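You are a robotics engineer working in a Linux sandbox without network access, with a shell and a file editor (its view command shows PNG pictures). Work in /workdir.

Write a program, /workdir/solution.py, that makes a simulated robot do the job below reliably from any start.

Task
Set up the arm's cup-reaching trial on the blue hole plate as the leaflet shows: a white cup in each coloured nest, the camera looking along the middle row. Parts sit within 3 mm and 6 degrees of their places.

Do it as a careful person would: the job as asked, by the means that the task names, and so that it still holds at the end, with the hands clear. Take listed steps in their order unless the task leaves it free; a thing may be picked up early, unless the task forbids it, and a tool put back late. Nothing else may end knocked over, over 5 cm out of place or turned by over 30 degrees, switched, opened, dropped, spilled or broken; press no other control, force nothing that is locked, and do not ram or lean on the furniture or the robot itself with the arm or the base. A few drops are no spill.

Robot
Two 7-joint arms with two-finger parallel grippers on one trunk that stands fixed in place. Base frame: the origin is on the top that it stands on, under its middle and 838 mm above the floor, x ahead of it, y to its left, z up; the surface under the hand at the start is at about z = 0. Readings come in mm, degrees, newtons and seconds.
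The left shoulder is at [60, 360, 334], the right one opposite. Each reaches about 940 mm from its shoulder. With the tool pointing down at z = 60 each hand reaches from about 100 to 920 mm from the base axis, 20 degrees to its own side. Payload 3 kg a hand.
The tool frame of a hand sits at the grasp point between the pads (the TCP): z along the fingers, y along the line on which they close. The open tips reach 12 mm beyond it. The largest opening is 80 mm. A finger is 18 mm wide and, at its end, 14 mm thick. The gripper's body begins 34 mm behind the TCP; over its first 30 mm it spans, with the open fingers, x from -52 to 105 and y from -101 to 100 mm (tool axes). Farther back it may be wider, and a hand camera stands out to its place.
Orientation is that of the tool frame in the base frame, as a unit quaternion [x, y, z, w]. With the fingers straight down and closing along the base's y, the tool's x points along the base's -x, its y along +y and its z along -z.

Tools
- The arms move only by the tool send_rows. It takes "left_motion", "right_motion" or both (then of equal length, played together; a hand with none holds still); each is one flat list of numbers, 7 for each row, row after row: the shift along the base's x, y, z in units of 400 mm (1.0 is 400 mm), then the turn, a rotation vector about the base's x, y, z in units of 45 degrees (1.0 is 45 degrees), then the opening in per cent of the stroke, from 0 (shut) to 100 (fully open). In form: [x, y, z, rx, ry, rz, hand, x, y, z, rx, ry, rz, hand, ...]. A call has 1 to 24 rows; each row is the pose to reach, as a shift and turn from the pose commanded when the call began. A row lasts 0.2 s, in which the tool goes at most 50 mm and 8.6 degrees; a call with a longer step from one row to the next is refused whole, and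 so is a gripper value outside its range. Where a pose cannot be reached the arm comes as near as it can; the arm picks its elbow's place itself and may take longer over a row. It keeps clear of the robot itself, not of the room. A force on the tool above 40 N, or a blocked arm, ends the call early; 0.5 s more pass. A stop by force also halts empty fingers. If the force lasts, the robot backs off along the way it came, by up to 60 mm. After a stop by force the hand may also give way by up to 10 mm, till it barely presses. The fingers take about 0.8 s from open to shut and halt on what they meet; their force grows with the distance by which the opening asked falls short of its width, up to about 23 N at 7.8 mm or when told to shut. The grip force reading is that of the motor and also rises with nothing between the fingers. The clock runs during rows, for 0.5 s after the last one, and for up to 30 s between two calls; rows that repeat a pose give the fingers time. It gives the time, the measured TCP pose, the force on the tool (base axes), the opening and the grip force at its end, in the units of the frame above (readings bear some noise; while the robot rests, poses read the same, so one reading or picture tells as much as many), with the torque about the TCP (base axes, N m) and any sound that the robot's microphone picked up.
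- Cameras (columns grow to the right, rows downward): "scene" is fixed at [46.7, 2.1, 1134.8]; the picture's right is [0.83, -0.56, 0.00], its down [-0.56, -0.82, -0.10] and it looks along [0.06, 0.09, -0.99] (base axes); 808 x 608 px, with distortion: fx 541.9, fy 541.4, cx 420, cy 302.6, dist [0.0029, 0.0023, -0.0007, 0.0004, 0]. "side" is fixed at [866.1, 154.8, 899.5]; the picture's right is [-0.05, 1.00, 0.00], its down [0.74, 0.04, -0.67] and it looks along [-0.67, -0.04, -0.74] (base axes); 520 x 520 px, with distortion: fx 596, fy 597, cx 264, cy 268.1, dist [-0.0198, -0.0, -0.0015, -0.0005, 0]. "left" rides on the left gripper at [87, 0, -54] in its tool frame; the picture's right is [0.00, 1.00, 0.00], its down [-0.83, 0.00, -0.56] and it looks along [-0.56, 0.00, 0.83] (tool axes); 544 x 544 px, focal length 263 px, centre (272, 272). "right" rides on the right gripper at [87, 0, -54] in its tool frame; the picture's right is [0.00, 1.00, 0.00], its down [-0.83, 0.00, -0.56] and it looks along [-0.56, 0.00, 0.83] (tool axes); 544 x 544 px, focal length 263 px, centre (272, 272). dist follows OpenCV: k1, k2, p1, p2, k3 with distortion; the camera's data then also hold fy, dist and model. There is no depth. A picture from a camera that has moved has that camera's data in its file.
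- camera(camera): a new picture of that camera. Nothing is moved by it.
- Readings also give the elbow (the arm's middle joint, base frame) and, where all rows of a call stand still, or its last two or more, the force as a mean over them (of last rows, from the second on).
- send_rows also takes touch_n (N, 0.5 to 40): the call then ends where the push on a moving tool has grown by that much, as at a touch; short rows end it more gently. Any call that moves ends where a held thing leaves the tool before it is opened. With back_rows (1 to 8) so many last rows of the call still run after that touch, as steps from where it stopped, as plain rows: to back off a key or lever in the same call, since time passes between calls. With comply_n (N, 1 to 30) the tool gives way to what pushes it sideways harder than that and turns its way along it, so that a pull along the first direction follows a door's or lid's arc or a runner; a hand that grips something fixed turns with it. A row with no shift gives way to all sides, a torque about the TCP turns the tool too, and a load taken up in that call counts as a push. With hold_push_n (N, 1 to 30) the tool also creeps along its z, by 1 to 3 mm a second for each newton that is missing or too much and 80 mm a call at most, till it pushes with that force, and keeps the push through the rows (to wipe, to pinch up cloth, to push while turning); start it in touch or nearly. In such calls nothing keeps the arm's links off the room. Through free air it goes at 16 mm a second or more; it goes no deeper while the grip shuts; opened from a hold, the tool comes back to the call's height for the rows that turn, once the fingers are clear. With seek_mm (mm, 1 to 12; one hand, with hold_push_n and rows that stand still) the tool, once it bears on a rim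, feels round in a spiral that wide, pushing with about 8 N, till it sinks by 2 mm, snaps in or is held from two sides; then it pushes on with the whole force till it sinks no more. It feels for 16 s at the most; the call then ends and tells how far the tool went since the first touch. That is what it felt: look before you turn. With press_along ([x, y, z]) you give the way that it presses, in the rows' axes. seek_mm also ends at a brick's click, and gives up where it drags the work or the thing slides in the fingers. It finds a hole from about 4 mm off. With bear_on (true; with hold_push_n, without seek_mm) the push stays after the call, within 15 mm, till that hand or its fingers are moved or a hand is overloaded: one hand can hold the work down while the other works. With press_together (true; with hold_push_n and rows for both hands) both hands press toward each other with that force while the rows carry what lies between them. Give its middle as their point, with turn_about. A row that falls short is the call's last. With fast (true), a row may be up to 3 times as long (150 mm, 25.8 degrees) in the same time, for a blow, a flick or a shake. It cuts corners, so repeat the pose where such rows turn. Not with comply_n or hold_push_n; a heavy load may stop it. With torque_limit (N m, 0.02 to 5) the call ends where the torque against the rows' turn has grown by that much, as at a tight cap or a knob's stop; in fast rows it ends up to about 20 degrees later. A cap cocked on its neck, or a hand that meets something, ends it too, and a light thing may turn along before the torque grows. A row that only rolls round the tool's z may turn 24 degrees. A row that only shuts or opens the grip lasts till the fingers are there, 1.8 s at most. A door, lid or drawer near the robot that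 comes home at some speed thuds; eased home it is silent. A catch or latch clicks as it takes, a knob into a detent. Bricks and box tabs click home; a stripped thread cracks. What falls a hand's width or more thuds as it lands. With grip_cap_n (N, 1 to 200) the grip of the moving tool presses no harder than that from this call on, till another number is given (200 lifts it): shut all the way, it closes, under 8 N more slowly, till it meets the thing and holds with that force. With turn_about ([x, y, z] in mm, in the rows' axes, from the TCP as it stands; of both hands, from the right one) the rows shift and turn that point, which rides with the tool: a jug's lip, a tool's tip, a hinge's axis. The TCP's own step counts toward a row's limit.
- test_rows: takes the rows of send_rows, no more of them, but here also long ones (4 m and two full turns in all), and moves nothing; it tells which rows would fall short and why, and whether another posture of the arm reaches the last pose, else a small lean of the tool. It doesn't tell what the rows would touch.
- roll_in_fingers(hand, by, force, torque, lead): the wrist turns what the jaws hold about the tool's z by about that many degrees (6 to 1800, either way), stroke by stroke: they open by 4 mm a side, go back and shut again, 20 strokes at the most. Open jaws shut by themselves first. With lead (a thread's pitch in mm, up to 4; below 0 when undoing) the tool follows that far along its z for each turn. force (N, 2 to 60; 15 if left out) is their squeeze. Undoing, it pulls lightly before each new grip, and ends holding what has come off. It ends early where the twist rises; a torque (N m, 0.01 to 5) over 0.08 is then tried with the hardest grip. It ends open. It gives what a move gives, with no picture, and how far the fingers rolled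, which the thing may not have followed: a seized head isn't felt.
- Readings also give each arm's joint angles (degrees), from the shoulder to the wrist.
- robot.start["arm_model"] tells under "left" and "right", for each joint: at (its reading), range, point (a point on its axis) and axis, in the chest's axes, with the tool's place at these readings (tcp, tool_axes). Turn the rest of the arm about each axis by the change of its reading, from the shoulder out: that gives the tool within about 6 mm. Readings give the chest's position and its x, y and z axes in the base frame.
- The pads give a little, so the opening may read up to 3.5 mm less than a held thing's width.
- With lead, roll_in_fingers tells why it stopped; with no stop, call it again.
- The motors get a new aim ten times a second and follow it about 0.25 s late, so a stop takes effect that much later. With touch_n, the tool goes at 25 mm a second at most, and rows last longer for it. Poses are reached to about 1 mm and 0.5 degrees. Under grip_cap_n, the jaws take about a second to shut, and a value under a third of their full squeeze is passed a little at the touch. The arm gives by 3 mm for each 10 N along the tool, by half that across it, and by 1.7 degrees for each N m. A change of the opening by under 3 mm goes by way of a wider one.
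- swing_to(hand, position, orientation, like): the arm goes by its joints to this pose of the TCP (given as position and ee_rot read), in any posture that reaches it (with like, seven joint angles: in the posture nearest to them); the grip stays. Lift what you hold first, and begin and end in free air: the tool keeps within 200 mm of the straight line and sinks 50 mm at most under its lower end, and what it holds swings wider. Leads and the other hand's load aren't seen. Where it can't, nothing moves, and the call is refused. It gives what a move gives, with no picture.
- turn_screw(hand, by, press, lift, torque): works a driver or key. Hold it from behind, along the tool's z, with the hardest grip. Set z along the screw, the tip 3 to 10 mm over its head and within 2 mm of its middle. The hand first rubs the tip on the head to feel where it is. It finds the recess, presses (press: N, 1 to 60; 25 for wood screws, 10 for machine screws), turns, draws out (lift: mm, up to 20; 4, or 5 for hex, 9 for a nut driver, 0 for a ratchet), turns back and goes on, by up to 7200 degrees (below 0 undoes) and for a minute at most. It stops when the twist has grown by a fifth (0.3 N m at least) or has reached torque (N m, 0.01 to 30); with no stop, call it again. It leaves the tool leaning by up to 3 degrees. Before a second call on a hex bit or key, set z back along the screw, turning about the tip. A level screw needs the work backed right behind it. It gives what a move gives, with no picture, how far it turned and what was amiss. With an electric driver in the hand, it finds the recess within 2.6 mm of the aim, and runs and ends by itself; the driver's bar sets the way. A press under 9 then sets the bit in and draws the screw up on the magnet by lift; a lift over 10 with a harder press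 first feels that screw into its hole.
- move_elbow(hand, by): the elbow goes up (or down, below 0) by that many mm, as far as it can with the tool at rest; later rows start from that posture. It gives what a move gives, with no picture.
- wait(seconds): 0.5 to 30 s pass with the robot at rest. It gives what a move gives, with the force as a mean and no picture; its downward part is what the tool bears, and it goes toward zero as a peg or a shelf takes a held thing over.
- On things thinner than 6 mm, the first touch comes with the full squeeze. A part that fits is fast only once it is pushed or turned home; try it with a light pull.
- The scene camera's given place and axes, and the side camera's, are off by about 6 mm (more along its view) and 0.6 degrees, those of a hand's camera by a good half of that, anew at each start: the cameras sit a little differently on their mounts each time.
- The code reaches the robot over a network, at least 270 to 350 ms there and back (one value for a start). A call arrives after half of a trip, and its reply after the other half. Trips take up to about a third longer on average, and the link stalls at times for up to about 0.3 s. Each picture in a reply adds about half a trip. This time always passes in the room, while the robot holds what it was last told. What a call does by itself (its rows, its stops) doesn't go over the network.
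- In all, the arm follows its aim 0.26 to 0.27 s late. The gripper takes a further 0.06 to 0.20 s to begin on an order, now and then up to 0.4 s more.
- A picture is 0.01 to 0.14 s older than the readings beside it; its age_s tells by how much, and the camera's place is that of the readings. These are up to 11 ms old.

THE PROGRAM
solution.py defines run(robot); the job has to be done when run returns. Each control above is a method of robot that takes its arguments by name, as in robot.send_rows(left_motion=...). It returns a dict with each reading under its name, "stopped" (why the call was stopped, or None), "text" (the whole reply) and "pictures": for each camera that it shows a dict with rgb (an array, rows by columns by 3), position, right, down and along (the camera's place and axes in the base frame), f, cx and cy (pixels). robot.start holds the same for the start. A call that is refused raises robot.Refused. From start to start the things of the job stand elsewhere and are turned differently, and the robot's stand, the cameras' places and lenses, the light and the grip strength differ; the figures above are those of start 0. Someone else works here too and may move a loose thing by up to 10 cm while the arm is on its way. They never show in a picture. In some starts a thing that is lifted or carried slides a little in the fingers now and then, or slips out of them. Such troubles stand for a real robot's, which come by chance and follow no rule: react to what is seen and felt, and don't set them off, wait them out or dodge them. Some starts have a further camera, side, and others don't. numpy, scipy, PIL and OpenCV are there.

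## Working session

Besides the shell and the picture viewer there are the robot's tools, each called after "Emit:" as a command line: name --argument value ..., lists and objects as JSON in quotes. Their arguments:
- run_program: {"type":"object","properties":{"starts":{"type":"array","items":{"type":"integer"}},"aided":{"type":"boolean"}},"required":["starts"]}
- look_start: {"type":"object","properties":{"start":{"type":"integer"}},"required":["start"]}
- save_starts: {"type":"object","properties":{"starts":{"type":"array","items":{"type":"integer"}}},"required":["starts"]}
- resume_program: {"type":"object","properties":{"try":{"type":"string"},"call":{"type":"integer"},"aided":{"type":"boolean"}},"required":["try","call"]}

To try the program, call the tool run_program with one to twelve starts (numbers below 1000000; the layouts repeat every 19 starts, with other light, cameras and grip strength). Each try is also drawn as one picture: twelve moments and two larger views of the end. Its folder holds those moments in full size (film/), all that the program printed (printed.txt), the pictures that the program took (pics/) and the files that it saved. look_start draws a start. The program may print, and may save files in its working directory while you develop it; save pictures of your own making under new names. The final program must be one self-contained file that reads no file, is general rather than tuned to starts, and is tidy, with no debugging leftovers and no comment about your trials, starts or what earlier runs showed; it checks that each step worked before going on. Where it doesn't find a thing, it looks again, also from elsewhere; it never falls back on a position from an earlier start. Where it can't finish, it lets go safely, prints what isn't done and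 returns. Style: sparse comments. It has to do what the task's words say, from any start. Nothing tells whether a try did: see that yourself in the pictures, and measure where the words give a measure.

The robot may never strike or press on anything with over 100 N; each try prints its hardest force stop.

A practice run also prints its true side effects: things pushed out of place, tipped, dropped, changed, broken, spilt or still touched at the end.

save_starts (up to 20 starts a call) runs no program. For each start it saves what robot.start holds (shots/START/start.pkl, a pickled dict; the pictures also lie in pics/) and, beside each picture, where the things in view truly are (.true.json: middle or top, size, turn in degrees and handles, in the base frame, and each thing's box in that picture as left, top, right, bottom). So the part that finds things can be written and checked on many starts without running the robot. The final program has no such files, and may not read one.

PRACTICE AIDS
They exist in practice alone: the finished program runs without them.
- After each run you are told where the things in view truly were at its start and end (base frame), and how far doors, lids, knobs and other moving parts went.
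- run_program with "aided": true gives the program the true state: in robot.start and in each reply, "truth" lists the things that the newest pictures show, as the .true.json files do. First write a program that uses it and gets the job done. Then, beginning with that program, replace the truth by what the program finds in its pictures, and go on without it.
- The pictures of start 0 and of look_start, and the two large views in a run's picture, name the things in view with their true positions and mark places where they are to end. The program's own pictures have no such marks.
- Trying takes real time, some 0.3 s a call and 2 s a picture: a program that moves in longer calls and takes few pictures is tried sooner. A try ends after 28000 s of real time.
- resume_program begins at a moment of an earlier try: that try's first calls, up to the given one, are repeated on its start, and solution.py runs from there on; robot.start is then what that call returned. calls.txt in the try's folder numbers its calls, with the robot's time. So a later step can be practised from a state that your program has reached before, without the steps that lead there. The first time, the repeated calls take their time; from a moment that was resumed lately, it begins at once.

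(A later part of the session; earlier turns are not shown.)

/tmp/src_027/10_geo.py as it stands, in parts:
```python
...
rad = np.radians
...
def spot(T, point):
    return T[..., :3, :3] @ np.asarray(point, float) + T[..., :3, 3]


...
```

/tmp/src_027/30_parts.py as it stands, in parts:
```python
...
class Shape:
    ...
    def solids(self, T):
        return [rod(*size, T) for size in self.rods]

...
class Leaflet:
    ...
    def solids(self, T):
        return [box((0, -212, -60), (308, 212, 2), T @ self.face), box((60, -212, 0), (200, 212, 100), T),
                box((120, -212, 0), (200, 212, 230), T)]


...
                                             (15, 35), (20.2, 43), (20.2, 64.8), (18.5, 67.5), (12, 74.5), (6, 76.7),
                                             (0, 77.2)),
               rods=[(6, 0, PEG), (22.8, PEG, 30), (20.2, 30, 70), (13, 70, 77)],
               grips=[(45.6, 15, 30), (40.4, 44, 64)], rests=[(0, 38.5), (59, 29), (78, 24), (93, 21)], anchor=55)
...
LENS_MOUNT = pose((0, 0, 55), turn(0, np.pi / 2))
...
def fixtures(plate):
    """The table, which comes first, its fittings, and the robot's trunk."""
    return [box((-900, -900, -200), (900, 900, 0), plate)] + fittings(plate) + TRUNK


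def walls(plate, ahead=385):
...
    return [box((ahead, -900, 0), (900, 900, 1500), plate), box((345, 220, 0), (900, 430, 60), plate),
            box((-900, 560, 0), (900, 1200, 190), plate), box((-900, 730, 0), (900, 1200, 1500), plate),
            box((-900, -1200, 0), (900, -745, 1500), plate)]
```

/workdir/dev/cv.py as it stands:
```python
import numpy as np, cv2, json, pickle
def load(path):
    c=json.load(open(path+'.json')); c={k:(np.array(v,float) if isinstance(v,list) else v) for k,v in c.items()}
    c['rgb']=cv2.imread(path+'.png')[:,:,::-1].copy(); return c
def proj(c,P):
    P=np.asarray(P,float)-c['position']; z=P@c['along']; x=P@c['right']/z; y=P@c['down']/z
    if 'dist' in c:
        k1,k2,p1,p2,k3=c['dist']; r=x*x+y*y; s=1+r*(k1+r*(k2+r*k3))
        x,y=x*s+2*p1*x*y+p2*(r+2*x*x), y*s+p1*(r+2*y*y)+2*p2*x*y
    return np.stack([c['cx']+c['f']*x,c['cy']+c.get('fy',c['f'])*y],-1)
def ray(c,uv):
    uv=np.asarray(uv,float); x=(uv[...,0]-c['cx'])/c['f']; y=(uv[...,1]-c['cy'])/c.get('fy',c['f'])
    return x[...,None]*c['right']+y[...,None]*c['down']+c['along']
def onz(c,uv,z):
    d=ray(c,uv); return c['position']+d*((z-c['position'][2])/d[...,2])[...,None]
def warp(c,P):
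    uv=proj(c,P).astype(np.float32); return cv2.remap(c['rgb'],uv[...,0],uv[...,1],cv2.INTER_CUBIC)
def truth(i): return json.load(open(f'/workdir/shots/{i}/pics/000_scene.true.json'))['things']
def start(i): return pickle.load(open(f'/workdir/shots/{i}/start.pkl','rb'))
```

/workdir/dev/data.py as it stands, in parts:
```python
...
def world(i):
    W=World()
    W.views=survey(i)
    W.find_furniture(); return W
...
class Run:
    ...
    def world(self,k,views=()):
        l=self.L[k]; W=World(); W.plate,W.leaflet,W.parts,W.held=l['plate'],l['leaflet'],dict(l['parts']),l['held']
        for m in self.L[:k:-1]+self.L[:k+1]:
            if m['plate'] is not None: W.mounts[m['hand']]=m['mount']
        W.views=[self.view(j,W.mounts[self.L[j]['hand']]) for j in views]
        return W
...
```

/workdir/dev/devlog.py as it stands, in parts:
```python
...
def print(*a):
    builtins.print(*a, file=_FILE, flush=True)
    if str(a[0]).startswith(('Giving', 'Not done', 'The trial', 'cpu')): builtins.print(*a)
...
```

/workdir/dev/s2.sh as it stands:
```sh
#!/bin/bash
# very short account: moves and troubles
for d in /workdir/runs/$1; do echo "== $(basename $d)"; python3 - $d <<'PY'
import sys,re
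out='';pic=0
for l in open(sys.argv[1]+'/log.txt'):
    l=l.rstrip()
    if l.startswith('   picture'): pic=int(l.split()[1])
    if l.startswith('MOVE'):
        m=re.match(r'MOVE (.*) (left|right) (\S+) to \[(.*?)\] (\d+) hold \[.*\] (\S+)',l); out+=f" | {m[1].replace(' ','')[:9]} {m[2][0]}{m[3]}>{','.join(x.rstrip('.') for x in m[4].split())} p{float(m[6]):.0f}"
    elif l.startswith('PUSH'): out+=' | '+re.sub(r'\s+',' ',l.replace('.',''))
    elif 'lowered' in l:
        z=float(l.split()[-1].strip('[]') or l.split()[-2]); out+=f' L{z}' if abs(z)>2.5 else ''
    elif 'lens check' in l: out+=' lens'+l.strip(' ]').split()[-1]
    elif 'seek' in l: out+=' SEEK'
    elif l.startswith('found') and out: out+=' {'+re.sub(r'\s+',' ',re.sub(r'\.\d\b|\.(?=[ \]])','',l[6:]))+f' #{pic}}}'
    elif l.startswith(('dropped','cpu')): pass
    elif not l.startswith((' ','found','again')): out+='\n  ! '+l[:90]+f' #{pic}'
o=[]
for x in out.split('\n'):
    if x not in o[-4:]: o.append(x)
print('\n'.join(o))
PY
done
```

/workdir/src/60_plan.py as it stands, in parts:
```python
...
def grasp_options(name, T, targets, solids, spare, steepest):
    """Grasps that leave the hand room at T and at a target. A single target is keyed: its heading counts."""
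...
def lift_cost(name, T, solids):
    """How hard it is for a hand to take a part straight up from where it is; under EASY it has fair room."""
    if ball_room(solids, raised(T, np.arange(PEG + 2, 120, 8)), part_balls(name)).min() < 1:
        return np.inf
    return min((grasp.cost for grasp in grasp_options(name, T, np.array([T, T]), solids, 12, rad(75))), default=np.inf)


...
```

Emit:
run_program --starts '[250,251,252,254,260,265]' --aided true

```text
start 250: the program ran to its end; ended at 1437 s after 509 calls; force stops 0; side effects: none; picture: runs/029_start250/film.png
truly, at the start (base frame, mm): short post middle [210.0, -310.0, 22.0], turned 83.0 degrees; red cup nest middle [297.0, 191.0, 15.0], turned 117.0 degrees; white trial cup middle [377.0, 353.0, 25.0], turned 75.0 degrees; medium post middle [38.0, 80.0, 35.0], turned -67.0 degrees; yellow cup nest middle [110.0, -52.0, 14.0], turned -174.0 degrees; white trial cup middle [406.0, 242.0, 25.0], turned -164.0 degrees; tall post middle [85.0, -127.0, 47.0], turned 16.0 degrees; green cup nest middle [323.0, 54.0, 14.0], turned 92.0 degrees; white trial cup middle [250.0, 346.0, 25.0], turned -132.0 degrees; camera mast middle [315.0, -215.0, 69.0], turned -90.0 degrees; white trial camera middle [52.0, 157.0, 39.0], turned 178.0 degrees; leaflet middle [473.0, -102.0, 133.0], turned -91.0 degrees; cell camera head middle [777.0, 431.0, 123.0], turned to 0.0 degrees (shut -90.0, open 90.0); camera lead middle [702.0, 521.0, 19.0]; cell camera lens middle [798.0, 406.0, 132.0], turned to -0.1 degrees (shut -15.0, open 60.0); cell camera middle [776.0, 451.0, 87.0], turned -90.0 degrees
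truly, at the end (base frame, mm): short post middle [155.0, -45.0, 26.0], turned 38.0 degrees; red cup nest middle [155.0, -45.0, 49.0], turned -178.0 degrees; white trial cup middle [377.0, 353.0, 25.0], turned 75.0 degrees; medium post middle [265.0, 10.0, 39.0], turned 49.0 degrees; yellow cup nest middle [265.0, 10.0, 74.0], turned 145.0 degrees; white trial cup middle [406.0, 242.0, 25.0], turned -164.0 degrees; tall post middle [265.0, -100.0, 51.0], turned 60.0 degrees; green cup nest middle [265.0, -100.0, 99.0], turned -97.0 degrees; white trial cup middle [250.0, 346.0, 25.0], turned -132.0 degrees; camera mast middle [210.0, 120.0, 69.0], turned 149.0 degrees; white trial camera middle [-3.0, 182.0, 21.0], turned 87.0 degrees
truly, parts that move: cell camera head turns from -90 (shut) to 90 (open) degrees: 0 at the start, 0 to 0 on the way, 0 at the end; cell camera lens turns from -15 (shut) to 60 (open) degrees: -0.1 at the start, -0.1 to -0.1 on the way, -0.1 at the end; tester lid clamp turns from 0 (shut) to 90 (open) degrees: 90 at the start, 90 to 90 on the way, 90 at the end
Traceback (most recent call last):
  File "solution.py", line 1850, in run
    job.build()
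    ~~~~~~~~~^^
  File "solution.py", line 1815, in build
    self.next_move(self.steps_left())()
    ~~~~~~~~~~~~~~^^^^^^^^^^^^^^^^^^^
  File "solution.py", line 1778, in next_move
    raise Stuck(f'I find no way to grasp the {name}')
<run_path>.Stuck: I find no way to grasp the camera
Giving up: I find no way to grasp the camera.
Not done: camera, cup, cup, cup
cpu 935

start 251: the program ran to its end; ended at 1494 s after 601 calls; force stops 0; side effects: none; picture: runs/029_start251/film.png
truly, at the start (base frame, mm): short post middle [440.0, -54.0, 22.0], turned 106.0 degrees; red cup nest middle [208.0, -42.0, 14.0], turned -176.0 degrees; white trial cup middle [138.0, 56.0, 25.0], turned 86.0 degrees; medium post middle [426.0, -142.0, 35.0], turned 51.0 degrees; yellow cup nest middle [442.0, 91.0, 15.0], turned -104.0 degrees; white trial cup middle [137.0, 150.0, 25.0], turned 129.0 degrees; tall post middle [170.0, -145.0, 13.0], turned 2.0 degrees; green cup nest middle [366.0, 195.0, 14.0], turned 112.0 degrees; white trial cup middle [307.0, 359.0, 25.0], turned 53.0 degrees; camera mast middle [415.0, -215.0, 69.0], turned -90.0 degrees; white trial camera middle [494.0, 297.0, 39.0], turned 18.0 degrees; leaflet middle [588.0, 5.0, 133.0], turned -89.0 degrees; cell camera head middle [877.0, 431.0, 123.0], turned to 0.0 degrees (shut -90.0, open 90.0); cell camera lens middle [898.0, 405.0, 132.0], turned to -0.1 degrees (shut -15.0, open 60.0); cell camera middle [876.0, 451.0, 87.0], turned -90.0 degrees
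truly, at the end (base frame, mm): short post middle [255.0, -45.0, 26.0], turned 30.0 degrees; red cup nest middle [254.0, -45.0, 49.0], turned -168.0 degrees; white trial cup middle [255.0, -45.0, 79.0], turned 112.0 degrees; medium post middle [365.0, 10.0, 39.0], turned 36.0 degrees; yellow cup nest middle [365.0, 10.0, 74.0], turned -106.0 degrees; white trial cup middle [366.0, 11.0, 104.0], turned -21.0 degrees; tall post middle [365.0, -100.0, 51.0], turned 154.0 degrees; green cup nest middle [365.0, -100.0, 99.0], turned -64.0 degrees; white trial cup middle [364.0, -101.0, 129.0], turned -82.0 degrees; camera mast middle [310.0, 120.0, 69.0], turned 121.0 degrees; white trial camera middle [310.0, 117.0, 158.0], turned 1.0 degrees
truly, parts that move: cell camera head turns from -90 (shut) to 90 (open) degrees: 0 at the start, 0 to 0 on the way, 0 at the end; cell camera lens turns from -15 (shut) to 60 (open) degrees: -0.1 at the start, -0.1 to -0.1 on the way, -0.1 at the end; tester lid clamp turns from 0 (shut) to 90 (open) degrees: 90 at the start, 90 to 90 on the way, 90 at the end; tester lid turns from 0 (shut) to 100 (open) degrees: -0 at the start, -0 to -0 on the way, -0 at the end; sprung pin bed slides from 0 (shut) to 1 (open) mm: -0 at the start, -0 to -0 on the way, -0 at the end
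The trial is set up.
cpu 443

start 252: the program ran to its end; ended at 1063 s after 465 calls; force stops 0; side effects: none; picture: runs/029_start252/film.png
truly, at the start (base frame, mm): short post middle [255.0, 10.0, 26.0], turned 10.0 degrees; red cup nest middle [330.0, 171.0, 14.0], turned -96.0 degrees; white trial cup middle [260.0, 323.0, 25.0], turned 41.0 degrees; medium post middle [182.0, 16.0, 35.0], turned -115.0 degrees; yellow cup nest middle [97.0, 101.0, 15.0], turned -55.0 degrees; white trial cup middle [518.0, 320.0, 25.0], turned 73.0 degrees; tall post middle [101.0, 33.0, 47.0], turned -18.0 degrees; green cup nest middle [139.0, -77.0, 15.0], turned 66.0 degrees; white trial cup middle [436.0, 196.0, 25.0], turned -28.0 degrees; camera mast middle [415.0, -215.0, 69.0], turned -90.0 degrees; white trial camera middle [418.0, -113.0, 39.0], turned 42.0 degrees; leaflet middle [594.0, -31.0, 133.0], turned -93.0 degrees; cell camera head middle [877.0, 431.0, 123.0], turned to 0.0 degrees (shut -90.0, open 90.0); cell camera lens middle [898.0, 406.0, 132.0], turned to -0.1 degrees (shut -15.0, open 60.0); camera lead middle [802.0, 521.0, 19.0]; cell camera middle [876.0, 452.0, 87.0], turned -90.0 degrees
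truly, at the end (base frame, mm): short post middle [255.0, -45.0, 26.0], turned -5.0 degrees; red cup nest middle [255.0, -45.0, 49.0], turned -100.0 degrees; white trial cup middle [364.0, 10.0, 104.0], turned -124.0 degrees; medium post middle [365.0, 10.0, 39.0], turned -76.0 degrees; yellow cup nest middle [365.0, 10.0, 74.0], turned -64.0 degrees; white trial cup middle [365.0, -100.0, 129.0], turned 28.0 degrees; tall post middle [365.0, -100.0, 51.0], turned -33.0 degrees; green cup nest middle [365.0, -100.0, 99.0], turned 109.0 degrees; white trial cup middle [255.0, -46.0, 79.0], turned 154.0 degrees; camera mast middle [310.0, 120.0, 69.0], turned -15.0 degrees; white trial camera middle [310.0, 117.0, 158.0], turned 1.0 degrees
truly, parts that move: cell camera head turns from -90 (shut) to 90 (open) degrees: 0 at the start, 0 to 0 on the way, 0 at the end; cell camera lens turns from -15 (shut) to 60 (open) degrees: -0.1 at the start, -0.1 to -0.1 on the way, -0.1 at the end; tester lid clamp turns from 0 (shut) to 90 (open) degrees: 90 at the start, 90 to 90 on the way, 90 at the end; tester lid turns from 0 (shut) to 100 (open) degrees: -0 at the start, -0 to -0 on the way, -0 at the end; sprung pin bed slides from 0 (shut) to 1 (open) mm: -0 at the start, -0 to -0 on the way, -0 at the end
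The trial is set up.
cpu 222

start 254: the program ran to its end; ended at 1157 s after 515 calls; force stops 0; side effects: none; picture: runs/029_start254/film.png
truly, at the start (base frame, mm): short post middle [332.0, -314.0, 22.0], turned 121.0 degrees; red cup nest middle [323.0, 309.0, 15.0], turned 114.0 degrees; white trial cup middle [105.0, 208.0, 25.0], turned 47.0 degrees; medium post middle [91.0, -48.0, 35.0], turned 171.0 degrees; yellow cup nest middle [162.0, 48.0, 15.0], turned 108.0 degrees; white trial cup middle [491.0, 318.0, 25.0], turned 176.0 degrees; tall post middle [433.0, -135.0, 47.0], turned 11.0 degrees; green cup nest middle [197.0, -43.0, 14.0], turned 55.0 degrees; white trial cup middle [407.0, 355.0, 25.0], turned -20.0 degrees; camera mast middle [415.0, -215.0, 69.0], turned -90.0 degrees; white trial camera middle [445.0, -47.0, 24.0], turned 80.0 degrees; leaflet middle [577.0, 13.0, 133.0], turned -91.0 degrees; cell camera head middle [877.0, 431.0, 123.0], turned to 0.0 degrees (shut -90.0, open 90.0); cell camera lens middle [898.0, 406.0, 132.0], turned to -0.1 degrees (shut -15.0, open 60.0); cell camera middle [876.0, 452.0, 87.0], turned -90.0 degrees; camera lead middle [802.0, 521.0, 19.0]
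truly, at the end (base frame, mm): short post middle [255.0, -45.0, 26.0], turned -135.0 degrees; red cup nest middle [255.0, -44.0, 49.0], turned 159.0 degrees; white trial cup middle [255.0, -45.0, 79.0], turned -148.0 degrees; medium post middle [365.0, 10.0, 39.0], turned 104.0 degrees; yellow cup nest middle [365.0, 10.0, 74.0], turned 122.0 degrees; white trial cup middle [365.0, 11.0, 104.0], turned 41.0 degrees; tall post middle [365.0, -100.0, 51.0], turned -19.0 degrees; green cup nest middle [365.0, -100.0, 99.0], turned 71.0 degrees; white trial cup middle [365.0, -98.0, 129.0], turned 169.0 degrees; camera mast middle [310.0, 120.0, 69.0], turned 14.0 degrees; white trial camera middle [310.0, 117.0, 158.0], turned 1.0 degrees
truly, parts that move: cell camera head turns from -90 (shut) to 90 (open) degrees: 0 at the start, 0 to 0 on the way, 0 at the end; cell camera lens turns from -15 (shut) to 60 (open) degrees: -0.1 at the start, -0.1 to -0.1 on the way, -0.1 at the end; tester lid clamp turns from 0 (shut) to 90 (open) degrees: 90 at the start, 90 to 90 on the way, 90 at the end
The trial is set up.
cpu 309

start 260: the program ran to its end; ended at 988 s after 379 calls; force stops 0; side effects: none; picture: runs/029_start260/film.png
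truly, at the start (base frame, mm): short post middle [164.0, -265.0, 22.0], turned 15.0 degrees; red cup nest middle [311.0, 199.0, 14.0], turned 104.0 degrees; white trial cup middle [229.0, 347.0, 25.0], turned 69.0 degrees; medium post middle [445.0, 75.0, 35.0], turned 21.0 degrees; yellow cup nest middle [161.0, 52.0, 15.0], turned -52.0 degrees; white trial cup middle [110.0, 229.0, 25.0], turned 169.0 degrees; tall post middle [177.0, -19.0, 13.0], turned -97.0 degrees; green cup nest middle [155.0, -124.0, 15.0], turned 27.0 degrees; white trial cup middle [470.0, 329.0, 25.0], turned 165.0 degrees; camera mast middle [415.0, -215.0, 69.0], turned -90.0 degrees; white trial camera middle [421.0, 139.0, 39.0], turned 164.0 degrees; leaflet middle [585.0, -41.0, 133.0], turned -89.0 degrees; cell camera head middle [877.0, 431.0, 123.0], turned to 0.0 degrees (shut -90.0, open 90.0); camera lead middle [802.0, 521.0, 19.0]; cell camera lens middle [898.0, 406.0, 132.0], turned to -0.1 degrees (shut -15.0, open 60.0); cell camera middle [876.0, 452.0, 87.0], turned -90.0 degrees
truly, at the end (base frame, mm): short post middle [255.0, -45.0, 26.0], turned 123.0 degrees; red cup nest middle [255.0, -45.0, 49.0], turned 47.0 degrees; white trial cup middle [229.0, 347.0, 25.0], turned 69.0 degrees; medium post middle [365.0, 10.0, 39.0], turned 80.0 degrees; yellow cup nest middle [365.0, 11.0, 74.0], turned -51.0 degrees; white trial cup middle [110.0, 229.0, 25.0], turned 169.0 degrees; tall post middle [365.0, -100.0, 51.0], turned -82.0 degrees; green cup nest middle [365.0, -100.0, 99.0], turned -146.0 degrees; white trial cup middle [429.0, 325.0, 25.0], turned 135.0 degrees; camera mast middle [310.0, 120.0, 69.0], turned -75.0 degrees; white trial camera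 middle [609.0, 235.0, 21.0], turned -164.0 degrees
truly, parts that move: cell camera head turns from -90 (shut) to 90 (open) degrees: 0 at the start, 0 to 0 on the way, 0 at the end; cell camera lens turns from -15 (shut) to 60 (open) degrees: -0.1 at the start, -0.1 to -0.1 on the way, -0.1 at the end; tester lid clamp turns from 0 (shut) to 90 (open) degrees: 90 at the start, 90 to 90 on the way, 90 at the end; tester lid turns from 0 (shut) to 100 (open) degrees: -0 at the start, -0 to -0 on the way, -0 at the end; sprung pin bed slides from 0 (shut) to 1 (open) mm: -0 at the start, -0 to -0 on the way, -0 at the end
Traceback (most recent call last):
  File "solution.py", line 1850, in run
    job.build()
    ~~~~~~~~~^^
  File "solution.py", line 1815, in build
    self.next_move(self.steps_left())()
    ~~~~~~~~~~~~~~^^^^^^^^^^^^^^^^^^^
  File "solution.py", line 1778, in next_move
    raise Stuck(f'I find no way to grasp the {name}')
<run_path>.Stuck: I find no way to grasp the camera
Giving up: I find no way to grasp the camera.
Not done: camera, cup, cup, cup
cpu 710

start 265: the program ran to its end; ended at 884 s after 385 calls; force stops 0; side effects: none; picture: runs/029_start265/film.png
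truly, at the start (base frame, mm): short post middle [165.0, -211.0, 22.0], turned -98.0 degrees; red cup nest middle [412.0, 96.0, 14.0], turned -88.0 degrees; white trial cup middle [127.0, 202.0, 25.0], turned 77.0 degrees; medium post middle [100.0, 16.0, 35.0], turned 178.0 degrees; yellow cup nest middle [207.0, 185.0, 14.0], turned -90.0 degrees; white trial cup middle [177.0, 421.0, 25.0], turned -18.0 degrees; tall post middle [414.0, -114.0, 47.0], turned -66.0 degrees; green cup nest middle [429.0, 197.0, 15.0], turned 74.0 degrees; white trial cup middle [463.0, 445.0, 25.0], turned 72.0 degrees; camera mast middle [415.0, -165.0, 69.0], turned -90.0 degrees; white trial camera middle [299.0, 360.0, 39.0], turned -96.0 degrees; leaflet middle [616.0, -18.0, 133.0], turned -99.0 degrees
truly, at the end (base frame, mm): short post middle [255.0, 5.0, 26.0], turned -128.0 degrees; red cup nest middle [255.0, 5.0, 49.0], turned 63.0 degrees; white trial cup middle [255.0, 6.0, 79.0], turned 152.0 degrees; medium post middle [365.0, 60.0, 39.0], turned -167.0 degrees; yellow cup nest middle [365.0, 60.0, 74.0], turned -1.0 degrees; white trial cup middle [365.0, -51.0, 129.0], turned -24.0 degrees; tall post middle [365.0, -50.0, 51.0], turned -110.0 degrees; green cup nest middle [365.0, -50.0, 99.0], turned 89.0 degrees; white trial cup middle [364.0, 59.0, 104.0], turned -48.0 degrees; camera mast middle [310.0, 170.0, 69.0], turned -105.0 degrees; white trial camera middle [310.0, 167.0, 158.0], turned 1.0 degrees
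truly, parts that move: cell camera head turns from -90 (shut) to 90 (open) degrees: 0 at the start, 0 to 0 on the way, 0 at the end; tester lid clamp turns from 0 (shut) to 90 (open) degrees: 90 at the start, 90 to 90 on the way, 90 at the end; tester lid turns from 0 (shut) to 100 (open) degrees: -0 at the start, -0 to -0 on the way, -0 at the end; sprung pin bed slides from 0 (shut) to 1 (open) mm: -0 at the start, -0 to -0 on the way, -0 at the end
The trial is set up.
cpu 173
```

```bash
cd /workdir/dev; ./s2.sh '029*' | cut -c1-900
```

```text
== 029_start250
 | tallpost l1.8>266,-100,4 p0 | mediumpos r4.5>265,10,4 p10
  ! DROP medium post from [182.  -1. 148.] #12 {medium post 0.44 [356 -76 13] 88 #21} | PUSH medium post left [373 -43 38] [-18 -32 0] 300 | PUSH medium post left [360 -64 35] [-18 -32 0] 150 | PUSH medium post right [341 -72 24] [-10 -36 0] 150 | mast l1.2>175,235,4 p10 | PUSH medium post left [ 359 -150 32] [-37 0 0] 00 | mediumpos r7.6>146,85,31 p90 | mediumpos r5.9>265,10,4 p50 | shortpost l4.2>155,-45,4 p20 | mast l3.9>210,120,4 p10 | yellownes l6.9>265,10,59 p60 | rednest l3.0>155,-45,34 p10
  ! DROP red nest from [303. 190. 115.] #80 {red nest 0.67 [311 188 15] 34 #89} | rednest l5.5>155,-45,34 p40 | greennest l2.5>265,-100,84 p20
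  ! DROP green nest from [314.  55.  82.] #93 {green nest 0.68 [325 54 14] 35 #102} | greennest r2.7>265,-100,84 p30 | camera r3.6>210,120,119 p20
  ! DROP camera from [207. 116. 178.] #106 {camera 0.56 [-60 177 22] 91 #124} | PUSH camera right [ -1 179 40] [-37 0 0] 150
  ! the right arm took another posture #124 | PUSH camera left [-121 179 35] [37 0 0] 150 | PUSH camera right [-93 181 35] [37 0 0] 150
  ! no clear way for the right arm #134 | PUSH camera left [-93 181 35] [37 0 0] 150
  ! no clear way for the left arm #135 | PUSH camera right [-64 181 24] [37 0 0] 150
  ! no clear way for the right arm #143 | PUSH camera right [-52 194 43] [ 36 -10 0] 150
  ! the right arm took another posture #143
  ! Giving up: I find no way to grasp the camera. #143
  ! Not done: camera, cup, cup, cup #143
== 029_start251
 | tallpost l6.6>365,-100,4 p80 | mediumpos l1.1>365,10,4 p10 | shortpost l1.2>255,-45,4 p0
  ! not where expected: short post #15 {short post 0.42 [ 456 -125 13] 91 #24} | PUSH short post right [ 479 -108 35] [-32 -18 0] 150 | PUSH short post right [ 458 -121 25] [-32 -18 0] 150 | mast l1.4>205,-215,4 p10 | shortpost l3.7>254,119,31 p90
  ! not where expected: short post #50 {short post 0.39 [259 95 31] 90 #59} | shortpost l9.5>255,-45,4 p40
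  ! DROP short post from [258. -48. 209.] #60 {short post 0.44 [272 -3 31] 91 #69} | shortpost l3.4>114,-185,13 p90 | shortpost r8.7>255,-45,4 p40 | mast l2.0>310,120,4 p0 | rednest l1.9>255,-45,34 p30 | yellownes l1.8>365,10,59 p10
  ! DROP yellow nest from [390.  32. 101.] #82 {yellow nest 0.61 [426 -18 14] 34 #91} | yellownes r1.8>365,10,59 p30 | greennest r3.5>365,-100,84 p30
  ! DROP green nest from [374. -54. 161.] #95 {green nest 0.66 [432 -63 14] 179 #104} | greennest r3.0>310,-290,29 p160 | greennest r7.9>492,-372,26 p120
  ! REFUSED [  6.  20.   1. 140.  12.  79.   5.] [  17.    6.  -14.  150.  103.   15. -126.] i #108 | greennest r5.2>365,-100,84 p70 | camera r1.9>310,120,119 p0
  ! DROP camera from [439. 271. 122.] #114 {camera 0.64 [588 385 22] 92 #123} | camera l7.1>310,120,119 p80 lens-137. | camera l2.0>310,120,119 p10 lens0. | cup1 l1.3>255,-45,54 p10
  ! DROP cup 1 from [220. -30. 100.] #132 {cup 1 0.61 [203 -25 25 ] 0 #141} | cup1 r1.3>255,-45,54 p10 | cup3 r0.9>365,10,79 p10
  ! DROP cup 3 from [266.  97. 268.] #145 {cup 3 0.64 [276 49 41 ] 81 #154} | cup3 l5.8>285,-275,19 p70 | cup3 l4.8>365,10,79 p60 | cup2 r2.4>365,-100,104 p10
  ! The trial is set up. #172
== 029_start252
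 | tallpost l1.9>365,-100,4 p10 | mediumpos l0.9>365,9,4 p0
  ! DROP medium post from [286.  -2.  85.] #12 {medium post 0.41 [288 -1 52] 0 #21} | mediumpos r0.9>365,9,4 p0 | shortpost r1.4>255,-45,4 p0 | rednest r3.1>205,-215,4 p30 | mast r1.3>310,120,4 p0 | rednest r1.6>255,-45,34 p10
  ! DROP red nest from [277.  48. 191.] #34 {red nest 0.69 [280 69 32] 34 #43} | rednest l2.4>255,-45,34 p40 | yellownes r2.5>365,10,59 p10
  ! DROP yellow nest from [240.  75. 184.] #47 {yellow nest 0.51 [238 72 32] 0 #56} | yellownes l1.8>365,10,59 p10 | camera l1.6>205,-215,4 p0
  ! DROP camera from [ 416. -111.   62.] #60 {camera 0.59 [ 416 -111 38] 0 #69} | camera r1.9>205,-215,4 p10 lens30.53 | greennest l2.5>365,-100,84 p0
  ! DROP green nest from [192. -94.  77.] #74 {green nest 0.63 [173 -95 14] 34 #83} | greennest l3.0>365,-100,84 p30 | camera r2.2>310,120,119 p0 lens-0.01 | cup2 r1.2>255,-45,54 p10
  ! DROP cup 2 from [269. -23. 130.] #91 {cup 2 0.59 [307 69 41] 81 #100} | cup2 r14.7>310,-300,19 p140 L4.4 | cup2 r5.2>255,-45,54 p40 | cup3 r2.4>365,10,79 p10 | cup1 r1.7>365,-100,104 p10
  ! The trial is set up. #130
== 029_start254
 | tallpost l1.0>365,-100,4 p0 | mediumpos l1.1>365,10,4 p20
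  ! DROP medium post from [152. -50.  59.] #12 {medium post 0.59 [151 -50 34] 0 #21} | mediumpos r1.0>365,10,4 p10 | shortpost r2.2>255,-45,4 p20 | mast r1.1>310,120,4 p10 | rednest r1.9>255,-45,34 p10 | yellownes r1.4>365,10,59 p10 | greennest r2.2>365,-100,84 p30 | camera l5.2>310,120,119 p60
  ! DROP camera from [356. 100. 174.] #40 {camera 0.71 [316 5 40] 93 #49} | camera l8.8>271,-275,24 p100 L16.7 L15.8 L14.0 L12.8 L11.2 L8.3 L9.5 | camera l5.6>310,120,119 p60 lens106.5 | camera r2.4>310,120,119 p0 lens0.47 | cup3 r2.3>255,-45,54 p20
  ! DROP cup 3 from [107. 207.  60.] #68 {cup 3 0 [106 208 25 ] 0 #77} | cup3 r3.3>255,-45,54 p20 | cup2 l1.7>365,10,79 p10
  ! DROP cup 2 from [380.  26. 136.] #81 {cup 2 0.59 [417 -22 22] 81 #90} | PUSH cup 2 right [410 30 45] [ 24 -89 0] 300 | PUSH cup 2 right [427 -37 46] [ -0 -62 0] 300 | cup2 l6.2>365,10,79 p60 L3.0 | cup1 l1.4>365,-100,104 p10
  ! DROP cup 1 from [459.  92. 118.] #114 {cup 1 0.52 [428 107 23] 83 #123} | cup1 r7.6>365,-100,104 p80 L4.8
  ! The trial is set up. #135
== 029_start260
 | tallpost l2.9>277,-50,31 p90 | tallpost l6.1>364,-100,4 p50
  ! DROP tall post from [354. -91.  56.] #12 {tall post 0.38 [353 -91 65 ] 0 #21} | tallpost r0.8>364,-100,4 p10 | mediumpos r0.8>364,10,4 p10 | shortpost r4.3>254,-45,4 p50 | mast r1.2>309,120,4 p10 | rednest r3.9>255,-45,34 p40
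  ! DROP red nest from [258. -43. 135.] #34 {red nest 0.74 [163 -73 15 ] 179 #43} | rednest r9.7>310,-290,26 p150 | rednest r6.6>255,-45,34 p60 SEEK | yellownes r1.5>364,10,59 p10 | greennest r2.0>365,-100,84 p20
  ! DROP green nest from [350. -97. 138.] #53 {green nest 0.65 [ 263 -118 32] 178 #62} | greennest r17.9>373,-372,26 p140
  ! REFUSED [  50.  -20.  -36.  158.   54.   35. -122.] [  68.  -44. -104.  162.  151.   11.   #63 | greennest r4.9>365,-100,84 p60
  ! REFUSED [ 38.  10. -32. 150.  -9.  49. -18.] [   4.   11.   15.  140.   52.   74. -152.] i #66 | camera r1.9>309,120,119 p0
  ! DROP camera from [323. 124. 167.] #69 {camera 0.68 [613 236 22 ] 92 #78} | PUSH camera left [606 196 43] [ 0 37 0] 450 | PUSH camera left [626 323 37] [-10 -36 0] 00 | cup1 r1.2>145,-170,0 p10
  ! Giving up: I find no way to grasp the camera. #101
  ! Not done: camera, cup, cup, cup #101
== 029_start265
 | tallpost l1.1>364,-49,4 p10 | mediumpos l3.2>364,60,4 p30 | shortpost l1.7>254,5,4 p10 | yellownes r2.9>204,-165,4 p40
  ! DROP yellow nest from [ 220. -133.   65.] #18 {yellow nest 0.65 [ 224 -120 14] 35 #27} | mast l1.5>309,170,4 p10 | rednest l2.3>254,5,34 p10
  ! DROP red nest from [391.  89.  85.] #31 {red nest 0.65 [506 53 14 ] 33 #40} | PUSH red nest right [513 14 35] [-10 36 0] 150 | PUSH red nest right [526 63 35] [-36 10 0] 150 | rednest l2.5>254,5,34 p20 | yellownes l2.2>364,60,59 p30 | greennest l1.4>364,-50,84 p10 | camera r2.6>309,170,119 p10
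  ! DROP camera from [310. 200. 169.] #70 {camera 0.62 [271 429 23] 93 #79} | camera l7.0>309,170,119 p60
  ! REFUSED [-21.  -4.  -7. 170.  36.  46.  42.] [  17.   -3.   -5.  150.   42.   83. -155.] i #80 lens1.5 | cup2 r2.6>254,5,54 p20 | cup1 l1.8>364,60,79 p10 | cup3 l4.7>364,-50,104 p60
  ! DROP cup 3 from [215. 422.  65.] #90 {cup 3 0.62 [218 413 25 ] 0 #99} | cup3 r3.0>364,-50,104 p40
  ! The trial is set up. #111
```

View /workdir/runs/029_start260/film.png

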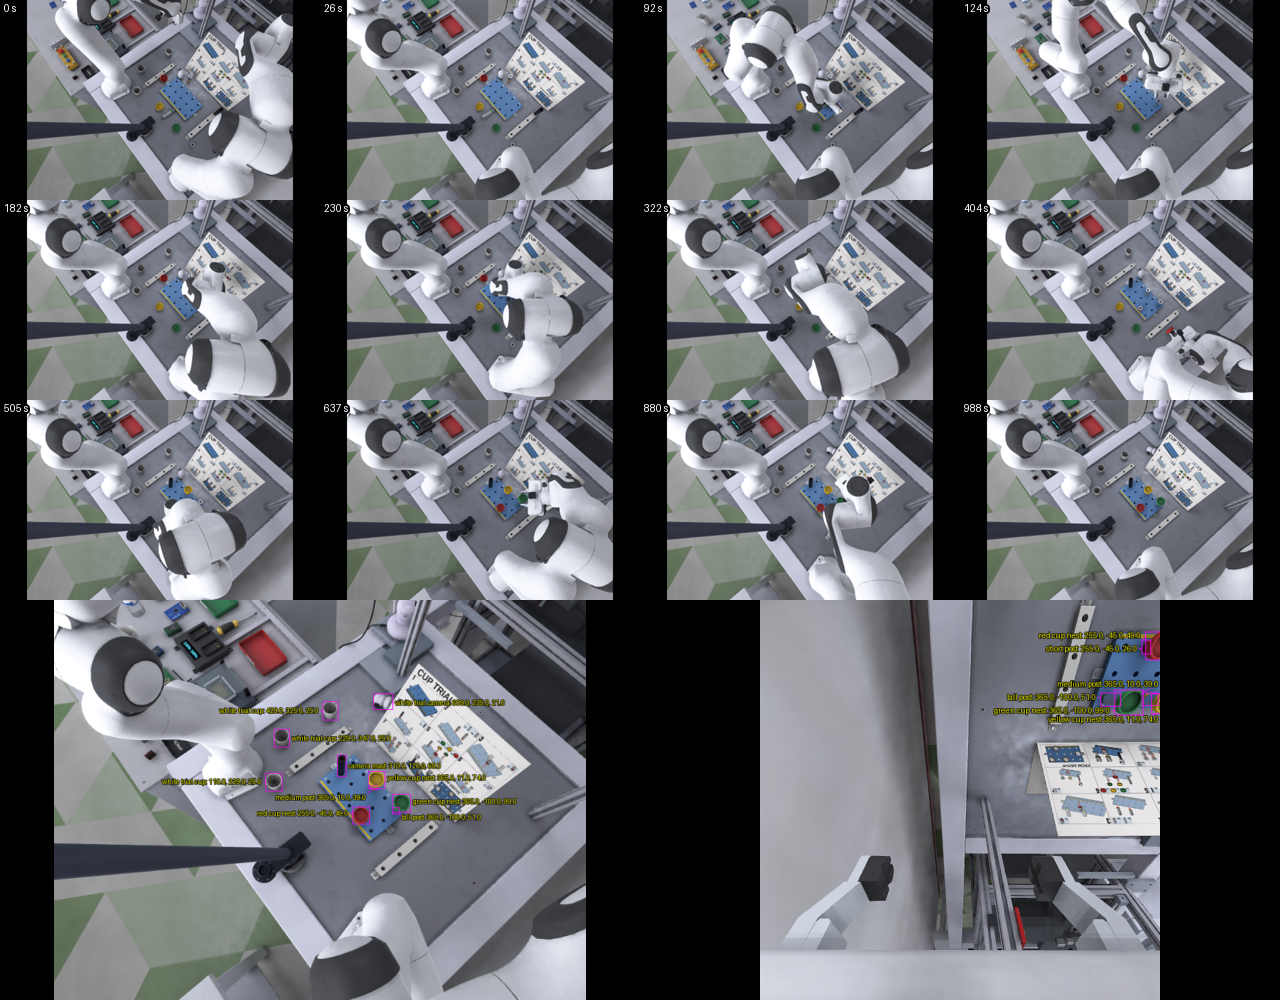

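View /workdir/runs/029_start250/film.png

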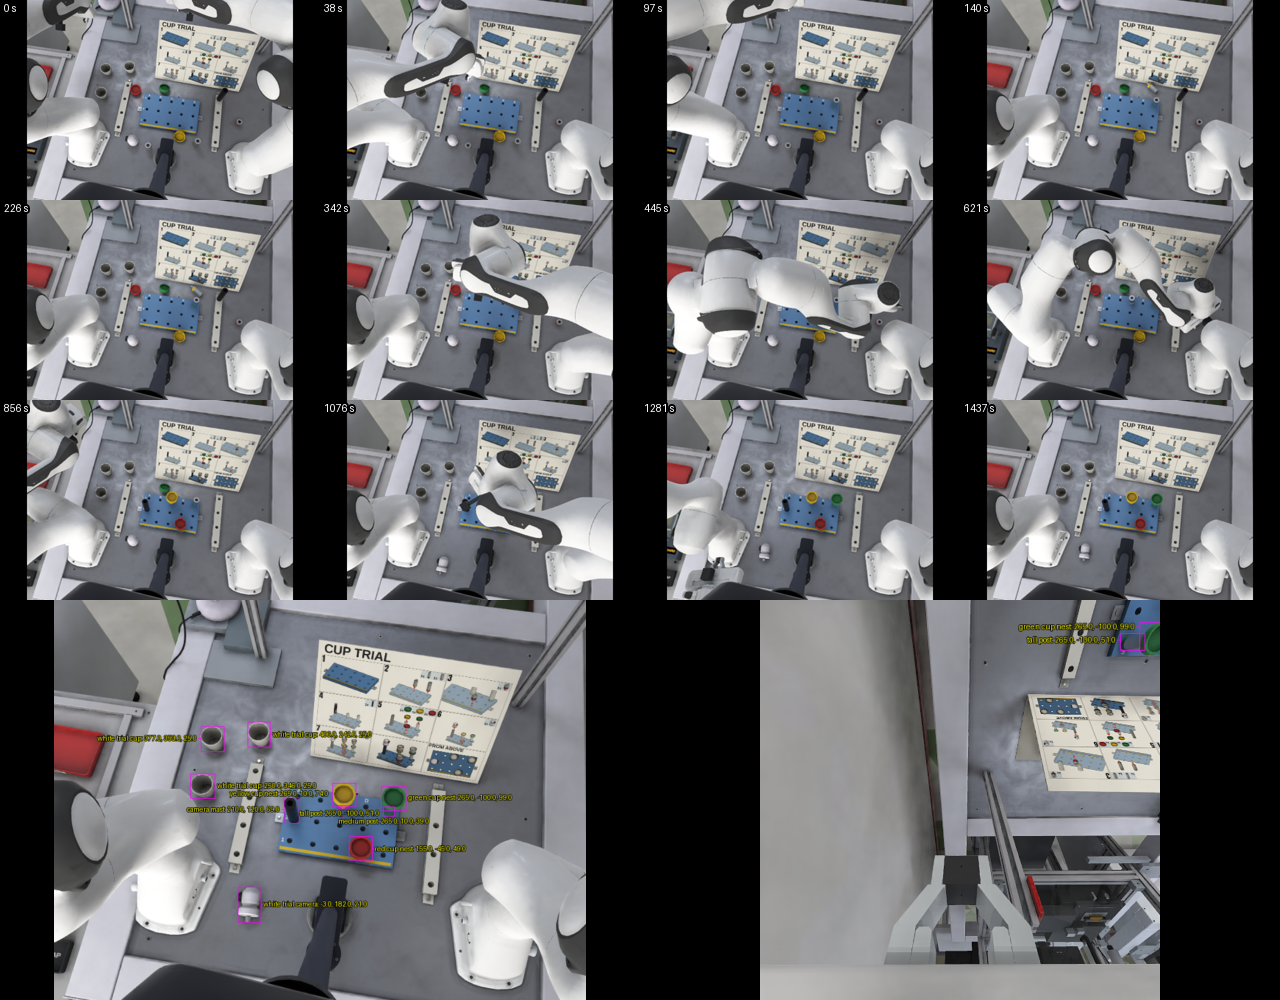

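```bash
cd /workdir/dev; export OMP_NUM_THREADS=1 OPENBLAS_NUM_THREADS=1; sed -n 110,161p ../src/30_parts.py; grep -n "PUSH\|again camera\|found camera\|track camera" ../runs/029_start260/log.txt | tail -12; python3 - <<'E'
from data import *
R=Run('029_start260')
for k in (79,89,100):
    W=R.world(k); T=W.parts['camera']; print(k,spot(T,CAMERA.middle).round(),'axis',T[:3,2].round(2),'lens',(T@LENS_MOUNT)[:3,2].round(2),'leaflet',W.leaflet[:3,3].round(),np.degrees(np.arctan2(W.leaflet[1,0],W.leaflet[0,0])).round())
    t0=time.time(); print(' lift',lift_cost('camera',T,W.solids('camera')), 'no stand',lift_cost('camera',T,fixtures(W.plate)+walls(W.plate)),'table only',lift_cost('camera',T,fixtures(W.plate)))
    g=grasp_options('camera',T,np.array([T,T]),W.solids('camera'),8,rad(86)); print(len(g),[(round(x.cost,1),x.width,(T@x.hold)[:3,2].round(1)) for x in sorted(g,key=lambda x:x.cost)[:6]])
E
```

```text
                 rods=[(6, 0, PEG), (26, PEG, 29)], grips=[(52, PEG, 29), (12, 0, PEG)],
                 rests=[(0, 14.5), (34, 14.5), (90, 26), (180, 14.5)], anchor=21)


CUP = Shape('white', coated(PAINTED, (0, 0), (18.8, 0), (26.8, 50)) + coated(ANY, (23.7, 50), (17, 3.5), (0, 3.5)),
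            rods=[(22, 0, 18), (24.5, 18, 34), (26.5, 34, 50)], grips=[(52, 28, 50), (44, 2, 26)],
            rests=[(0, 25), (81, 22.5), (180, 25)])
CAMERA = Shape('white', PEG_PROFILE + coated(PAINTED, (21, PEG), (22.8, 15.5), (22.8, 27.5), (21.5, 29.2), (16, 32),
                                             (15, 35), (20.2, 43), (20.2, 64.8), (18.5, 67.5), (12, 74.5), (6, 76.7),
                                             (0, 77.2)),
               rods=[(6, 0, PEG), (22.8, PEG, 30), (20.2, 30, 70), (13, 70, 77)],
               grips=[(45.6, 15, 30), (40.4, 44, 64)], rests=[(0, 38.5), (59, 29), (78, 24), (93, 21)], anchor=55)
LENS = Shape('black', coated(ANY, (0, 15)) + coated(PAINTED, (10.9, 15), (10.9, 28.1), (0, 28.1)), [(11.5, 15, 29.5)])
BLOB = Shape('white', coated(PAINTED, *[(22 * np.sin(a), 22 - 22 * np.cos(a)) for a in np.linspace(0, np.pi, 9)]), [])
LENS_MOUNT = pose((0, 0, 55), turn(0, np.pi / 2))
LEAFLET = Leaflet()
SHAPES = {'tall post': post(94, 'green'), 'medium post': post(69, 'yellow'), 'short post': post(44, 'red'),
          'mast': post(129, 'black'), 'green nest': nest('green'), 'yellow nest': nest('yellow'),
          'red nest': nest('red'), 'cup 1': CUP, 'cup 2': CUP, 'cup 3': CUP, 'camera': CAMERA}
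TOWERS = [('short post', 'red nest', 'D1'), ('medium post', 'yellow nest', 'C3'), ('tall post', 'green nest', 'E3')]
NEST_FLOOR = 20


def on_top(name, hole):
    return HOLES[hole] + (SHAPES[name].length - 2 * PEG) * UP


# The leaflet's steps in order: the kind of part, and the place of its foot on the plate.
STEPS = ([(name, HOLES[hole] - PEG * UP) for name, _, hole in TOWERS[::-1]] + [('mast', HOLES['A2'] - PEG * UP)]
         + [(name, on_top(below, hole)) for below, name, hole in TOWERS] + [('camera', on_top('mast', 'A2'))]
         + [('cup', on_top(below, hole) + NEST_FLOOR * UP) for below, _, hole in TOWERS])


def fittings(plate):
    """The plate and the two rails with their tabs, and the table's rim."""
    rails = [box((-reach, y - 16, 0), (reach, y + 16, top), plate)
             for y in (-225, 225) for reach, top in ((125, DECK), (147, 5))]
    rim = [box((-460, y, 0), (900, y + 100, 9), plate) for y in (-580, 420)]
    rim.append(box((-460, -580, 0), (-360, 520, 9), plate))
    return [box((-80, -135, 0), (80, 135, DECK), plate), box((-12, -158, 0), (12, 158, 5), plate)] + rails + rim


def fixtures(plate):
    """The table, which comes first, its fittings, and the robot's trunk."""
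    return [box((-900, -900, -200), (900, 900, 0), plate)] + fittings(plate) + TRUNK


def walls(plate, ahead=385):
    """The cell's frame and its camera's foot behind the leaflet, the bench to the left, and the side bounds."""
    return [box((ahead, -900, 0), (900, 900, 1500), plate), box((345, 220, 0), (900, 430, 60), plate),
            box((-900, 560, 0), (900, 1200, 190), plate), box((-900, 730, 0), (900, 1200, 1500), plate),
            box((-900, -1200, 0), (900, -745, 1500), plate)]
317:   track camera 0.5 [1.1 0.1 0. ] 
354:again camera 0.7 [ 0.7 -0.   0. ] [ 0. -0.  0.]
406:   track camera 0.47 [ 1.4 -1.6  0. ] 
414:   track camera 0.66 [1.4 0.7 0. ] <--
451:found camera 0.68 [613.2 236.1  22. ] 92.0
452:PUSH camera left [606. 196.  43.] [ 0. 37.  0.] 45.0
457:   track camera 0.68 [ 1.  -1.2  0. ] <--
482:again camera 0.6 [ 1.3 -2.6 -0.4] [-1. -2. -5.]
490:PUSH camera left [626. 323.  37.] [-10. -36.   0.] 0.0
496:   track camera 0.72 [-0.2 -3.9  0. ] <--
521:again camera 0.62 [ 3.6  3.7 -0.5] [-1. -3.  6.]
533:   track camera 0.63 [0.9 0.1 0. ] 
79 [613. 236.  22.] axis [-0.33  0.94 -0.04] lens [-0.8  -0.3  -0.52] leaflet [486. -44.   0.] 1.0
 lift inf no stand inf table only inf
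0 []
89 [614. 268.  22.] axis [-0.33  0.94 -0.04] lens [-0.8  -0.3  -0.52] leaflet [486. -43.   0.] 1.0
 lift inf no stand inf table only inf
0 []
100 [611. 237.  22.] axis [-0.36  0.93 -0.07] lens [-0.76 -0.33 -0.56] leaflet [487. -43.   0.] 1.0
 lift inf no stand inf table only inf
0 []
```

```bash
cd /workdir/dev; grep -n "def lift_cost" -A10 /tmp/src_022/60_plan.py; grep -n "def grasp_options" -A26 /tmp/src_022/60_plan.py; export OMP_NUM_THREADS=1 OPENBLAS_NUM_THREADS=1;  python3 - <<'E'
from data import *
R=Run('029_start260')
for k in (79,89,100):
    W=R.world(k); T=W.parts['camera']
    for lab,S in (('all',W.solids('camera')),('no stand',fixtures(W.plate)+walls(W.plate)),('table',fixtures(W.plate))):
        g=grasp_options('camera',T,T[None],S,8,rad(86)); print(k,lab,len(g),[(round(x.cost,1),x.width,(T@x.hold)[:3,2].round(1).tolist()) for x in sorted(g,key=lambda x:x.cost)[:4]])
E
```

```text
96:def grasp_options(name, T, targets, solids, spare, steepest):
97-    """Grasps that leave the hand room at T and at a target. A single target is keyed: its heading counts."""
98-    keyed, spins, options = len(targets) == 1, level_spin(T) @ SPINS, []
99-    lens = lens_solids(name, T)
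100-    for width, holds, pitches, hold_costs in grips(SHAPES[name]):
101-        picks, places = T @ spins @ holds[:, None], (targets @ spins if keyed else targets) @ holds[:, None]
102-        wanted = (-places[..., 2, 2] > np.cos(steepest)).any(1, keepdims=True) & (ball_room(lens, picks, hand_balls(width)) > 3)
103-        pick_costs = hand_costs(picks, width + spare, solids + lens, wanted, steepest) + hold_costs[:, None]
104-        pick_costs += .3 * (1 + picks[..., :3, 0] @ T[:3, 1]) * bool(lens)
105-        wanted = np.isfinite(pick_costs) if keyed else np.isfinite(pick_costs).any(1, keepdims=True)
106-        place_costs = hand_costs(places, width + spare, solids, wanted, steepest)
107-        costs = pick_costs + (place_costs if keyed else place_costs.min(1, keepdims=True))
108-        for pitch, j in itertools.product(np.unique(pitches), range(len(spins))):
109-            k = np.where(pitches == pitch, costs[:, j], np.inf).argmin()
110-            ends = slice(j, j + 1) if keyed else slice(None)
111-            if pitches[k] == pitch and costs[k, j] < np.inf:
112-                options.append(Grasp(costs[k, j], spins[j] @ holds[k], width, (width, k, j * keyed), places[k, ends],
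113-                                     place_costs[k, ends] - place_costs[k, ends].min()))
114-    return options
115-
116-
117-def plan_move(name, T, targets, solids, postures_now, failures):
118-    """The best grasp that takes a part from T to one of the target poses."""
119-    def setback(tool):
120-        """A change of arms costs a little, and a grasp like one that has failed costs much."""
121-        failed = [gap(tool, other) for other_hand, other in failures if other_hand == hand]
122-        return (.6 * (np.abs(postures_now[hand] - PARKED).max() < .1)
79 all 0 []
79 no stand 0 []
79 table 51 [(np.float64(0.7), 45.6, [0.0, -0.0, -1.0]), (np.float64(0.7), 45.6, [0.0, -0.0, -1.0]), (np.float64(0.7), 45.6, [-0.0, 0.1, -1.0]), (np.float64(0.7), 45.6, [-0.0, 0.1, -1.0])]
89 all 0 []
89 no stand 0 []
89 table 51 [(np.float64(0.7), 45.6, [0.0, -0.0, -1.0]), (np.float64(0.7), 45.6, [0.0, -0.0, -1.0]), (np.float64(0.7), 45.6, [-0.0, 0.1, -1.0]), (np.float64(0.7), 45.6, [-0.0, 0.1, -1.0])]
100 all 0 []
100 no stand 0 []
100 table 58 [(np.float64(0.7), 45.6, [-0.0, 0.1, -1.0]), (np.float64(0.7), 45.6, [0.0, -0.1, -1.0]), (np.float64(0.7), 45.6, [0.0, -0.1, -1.0]), (np.float64(0.7), 45.6, [-0.0, 0.1, -1.0])]
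```

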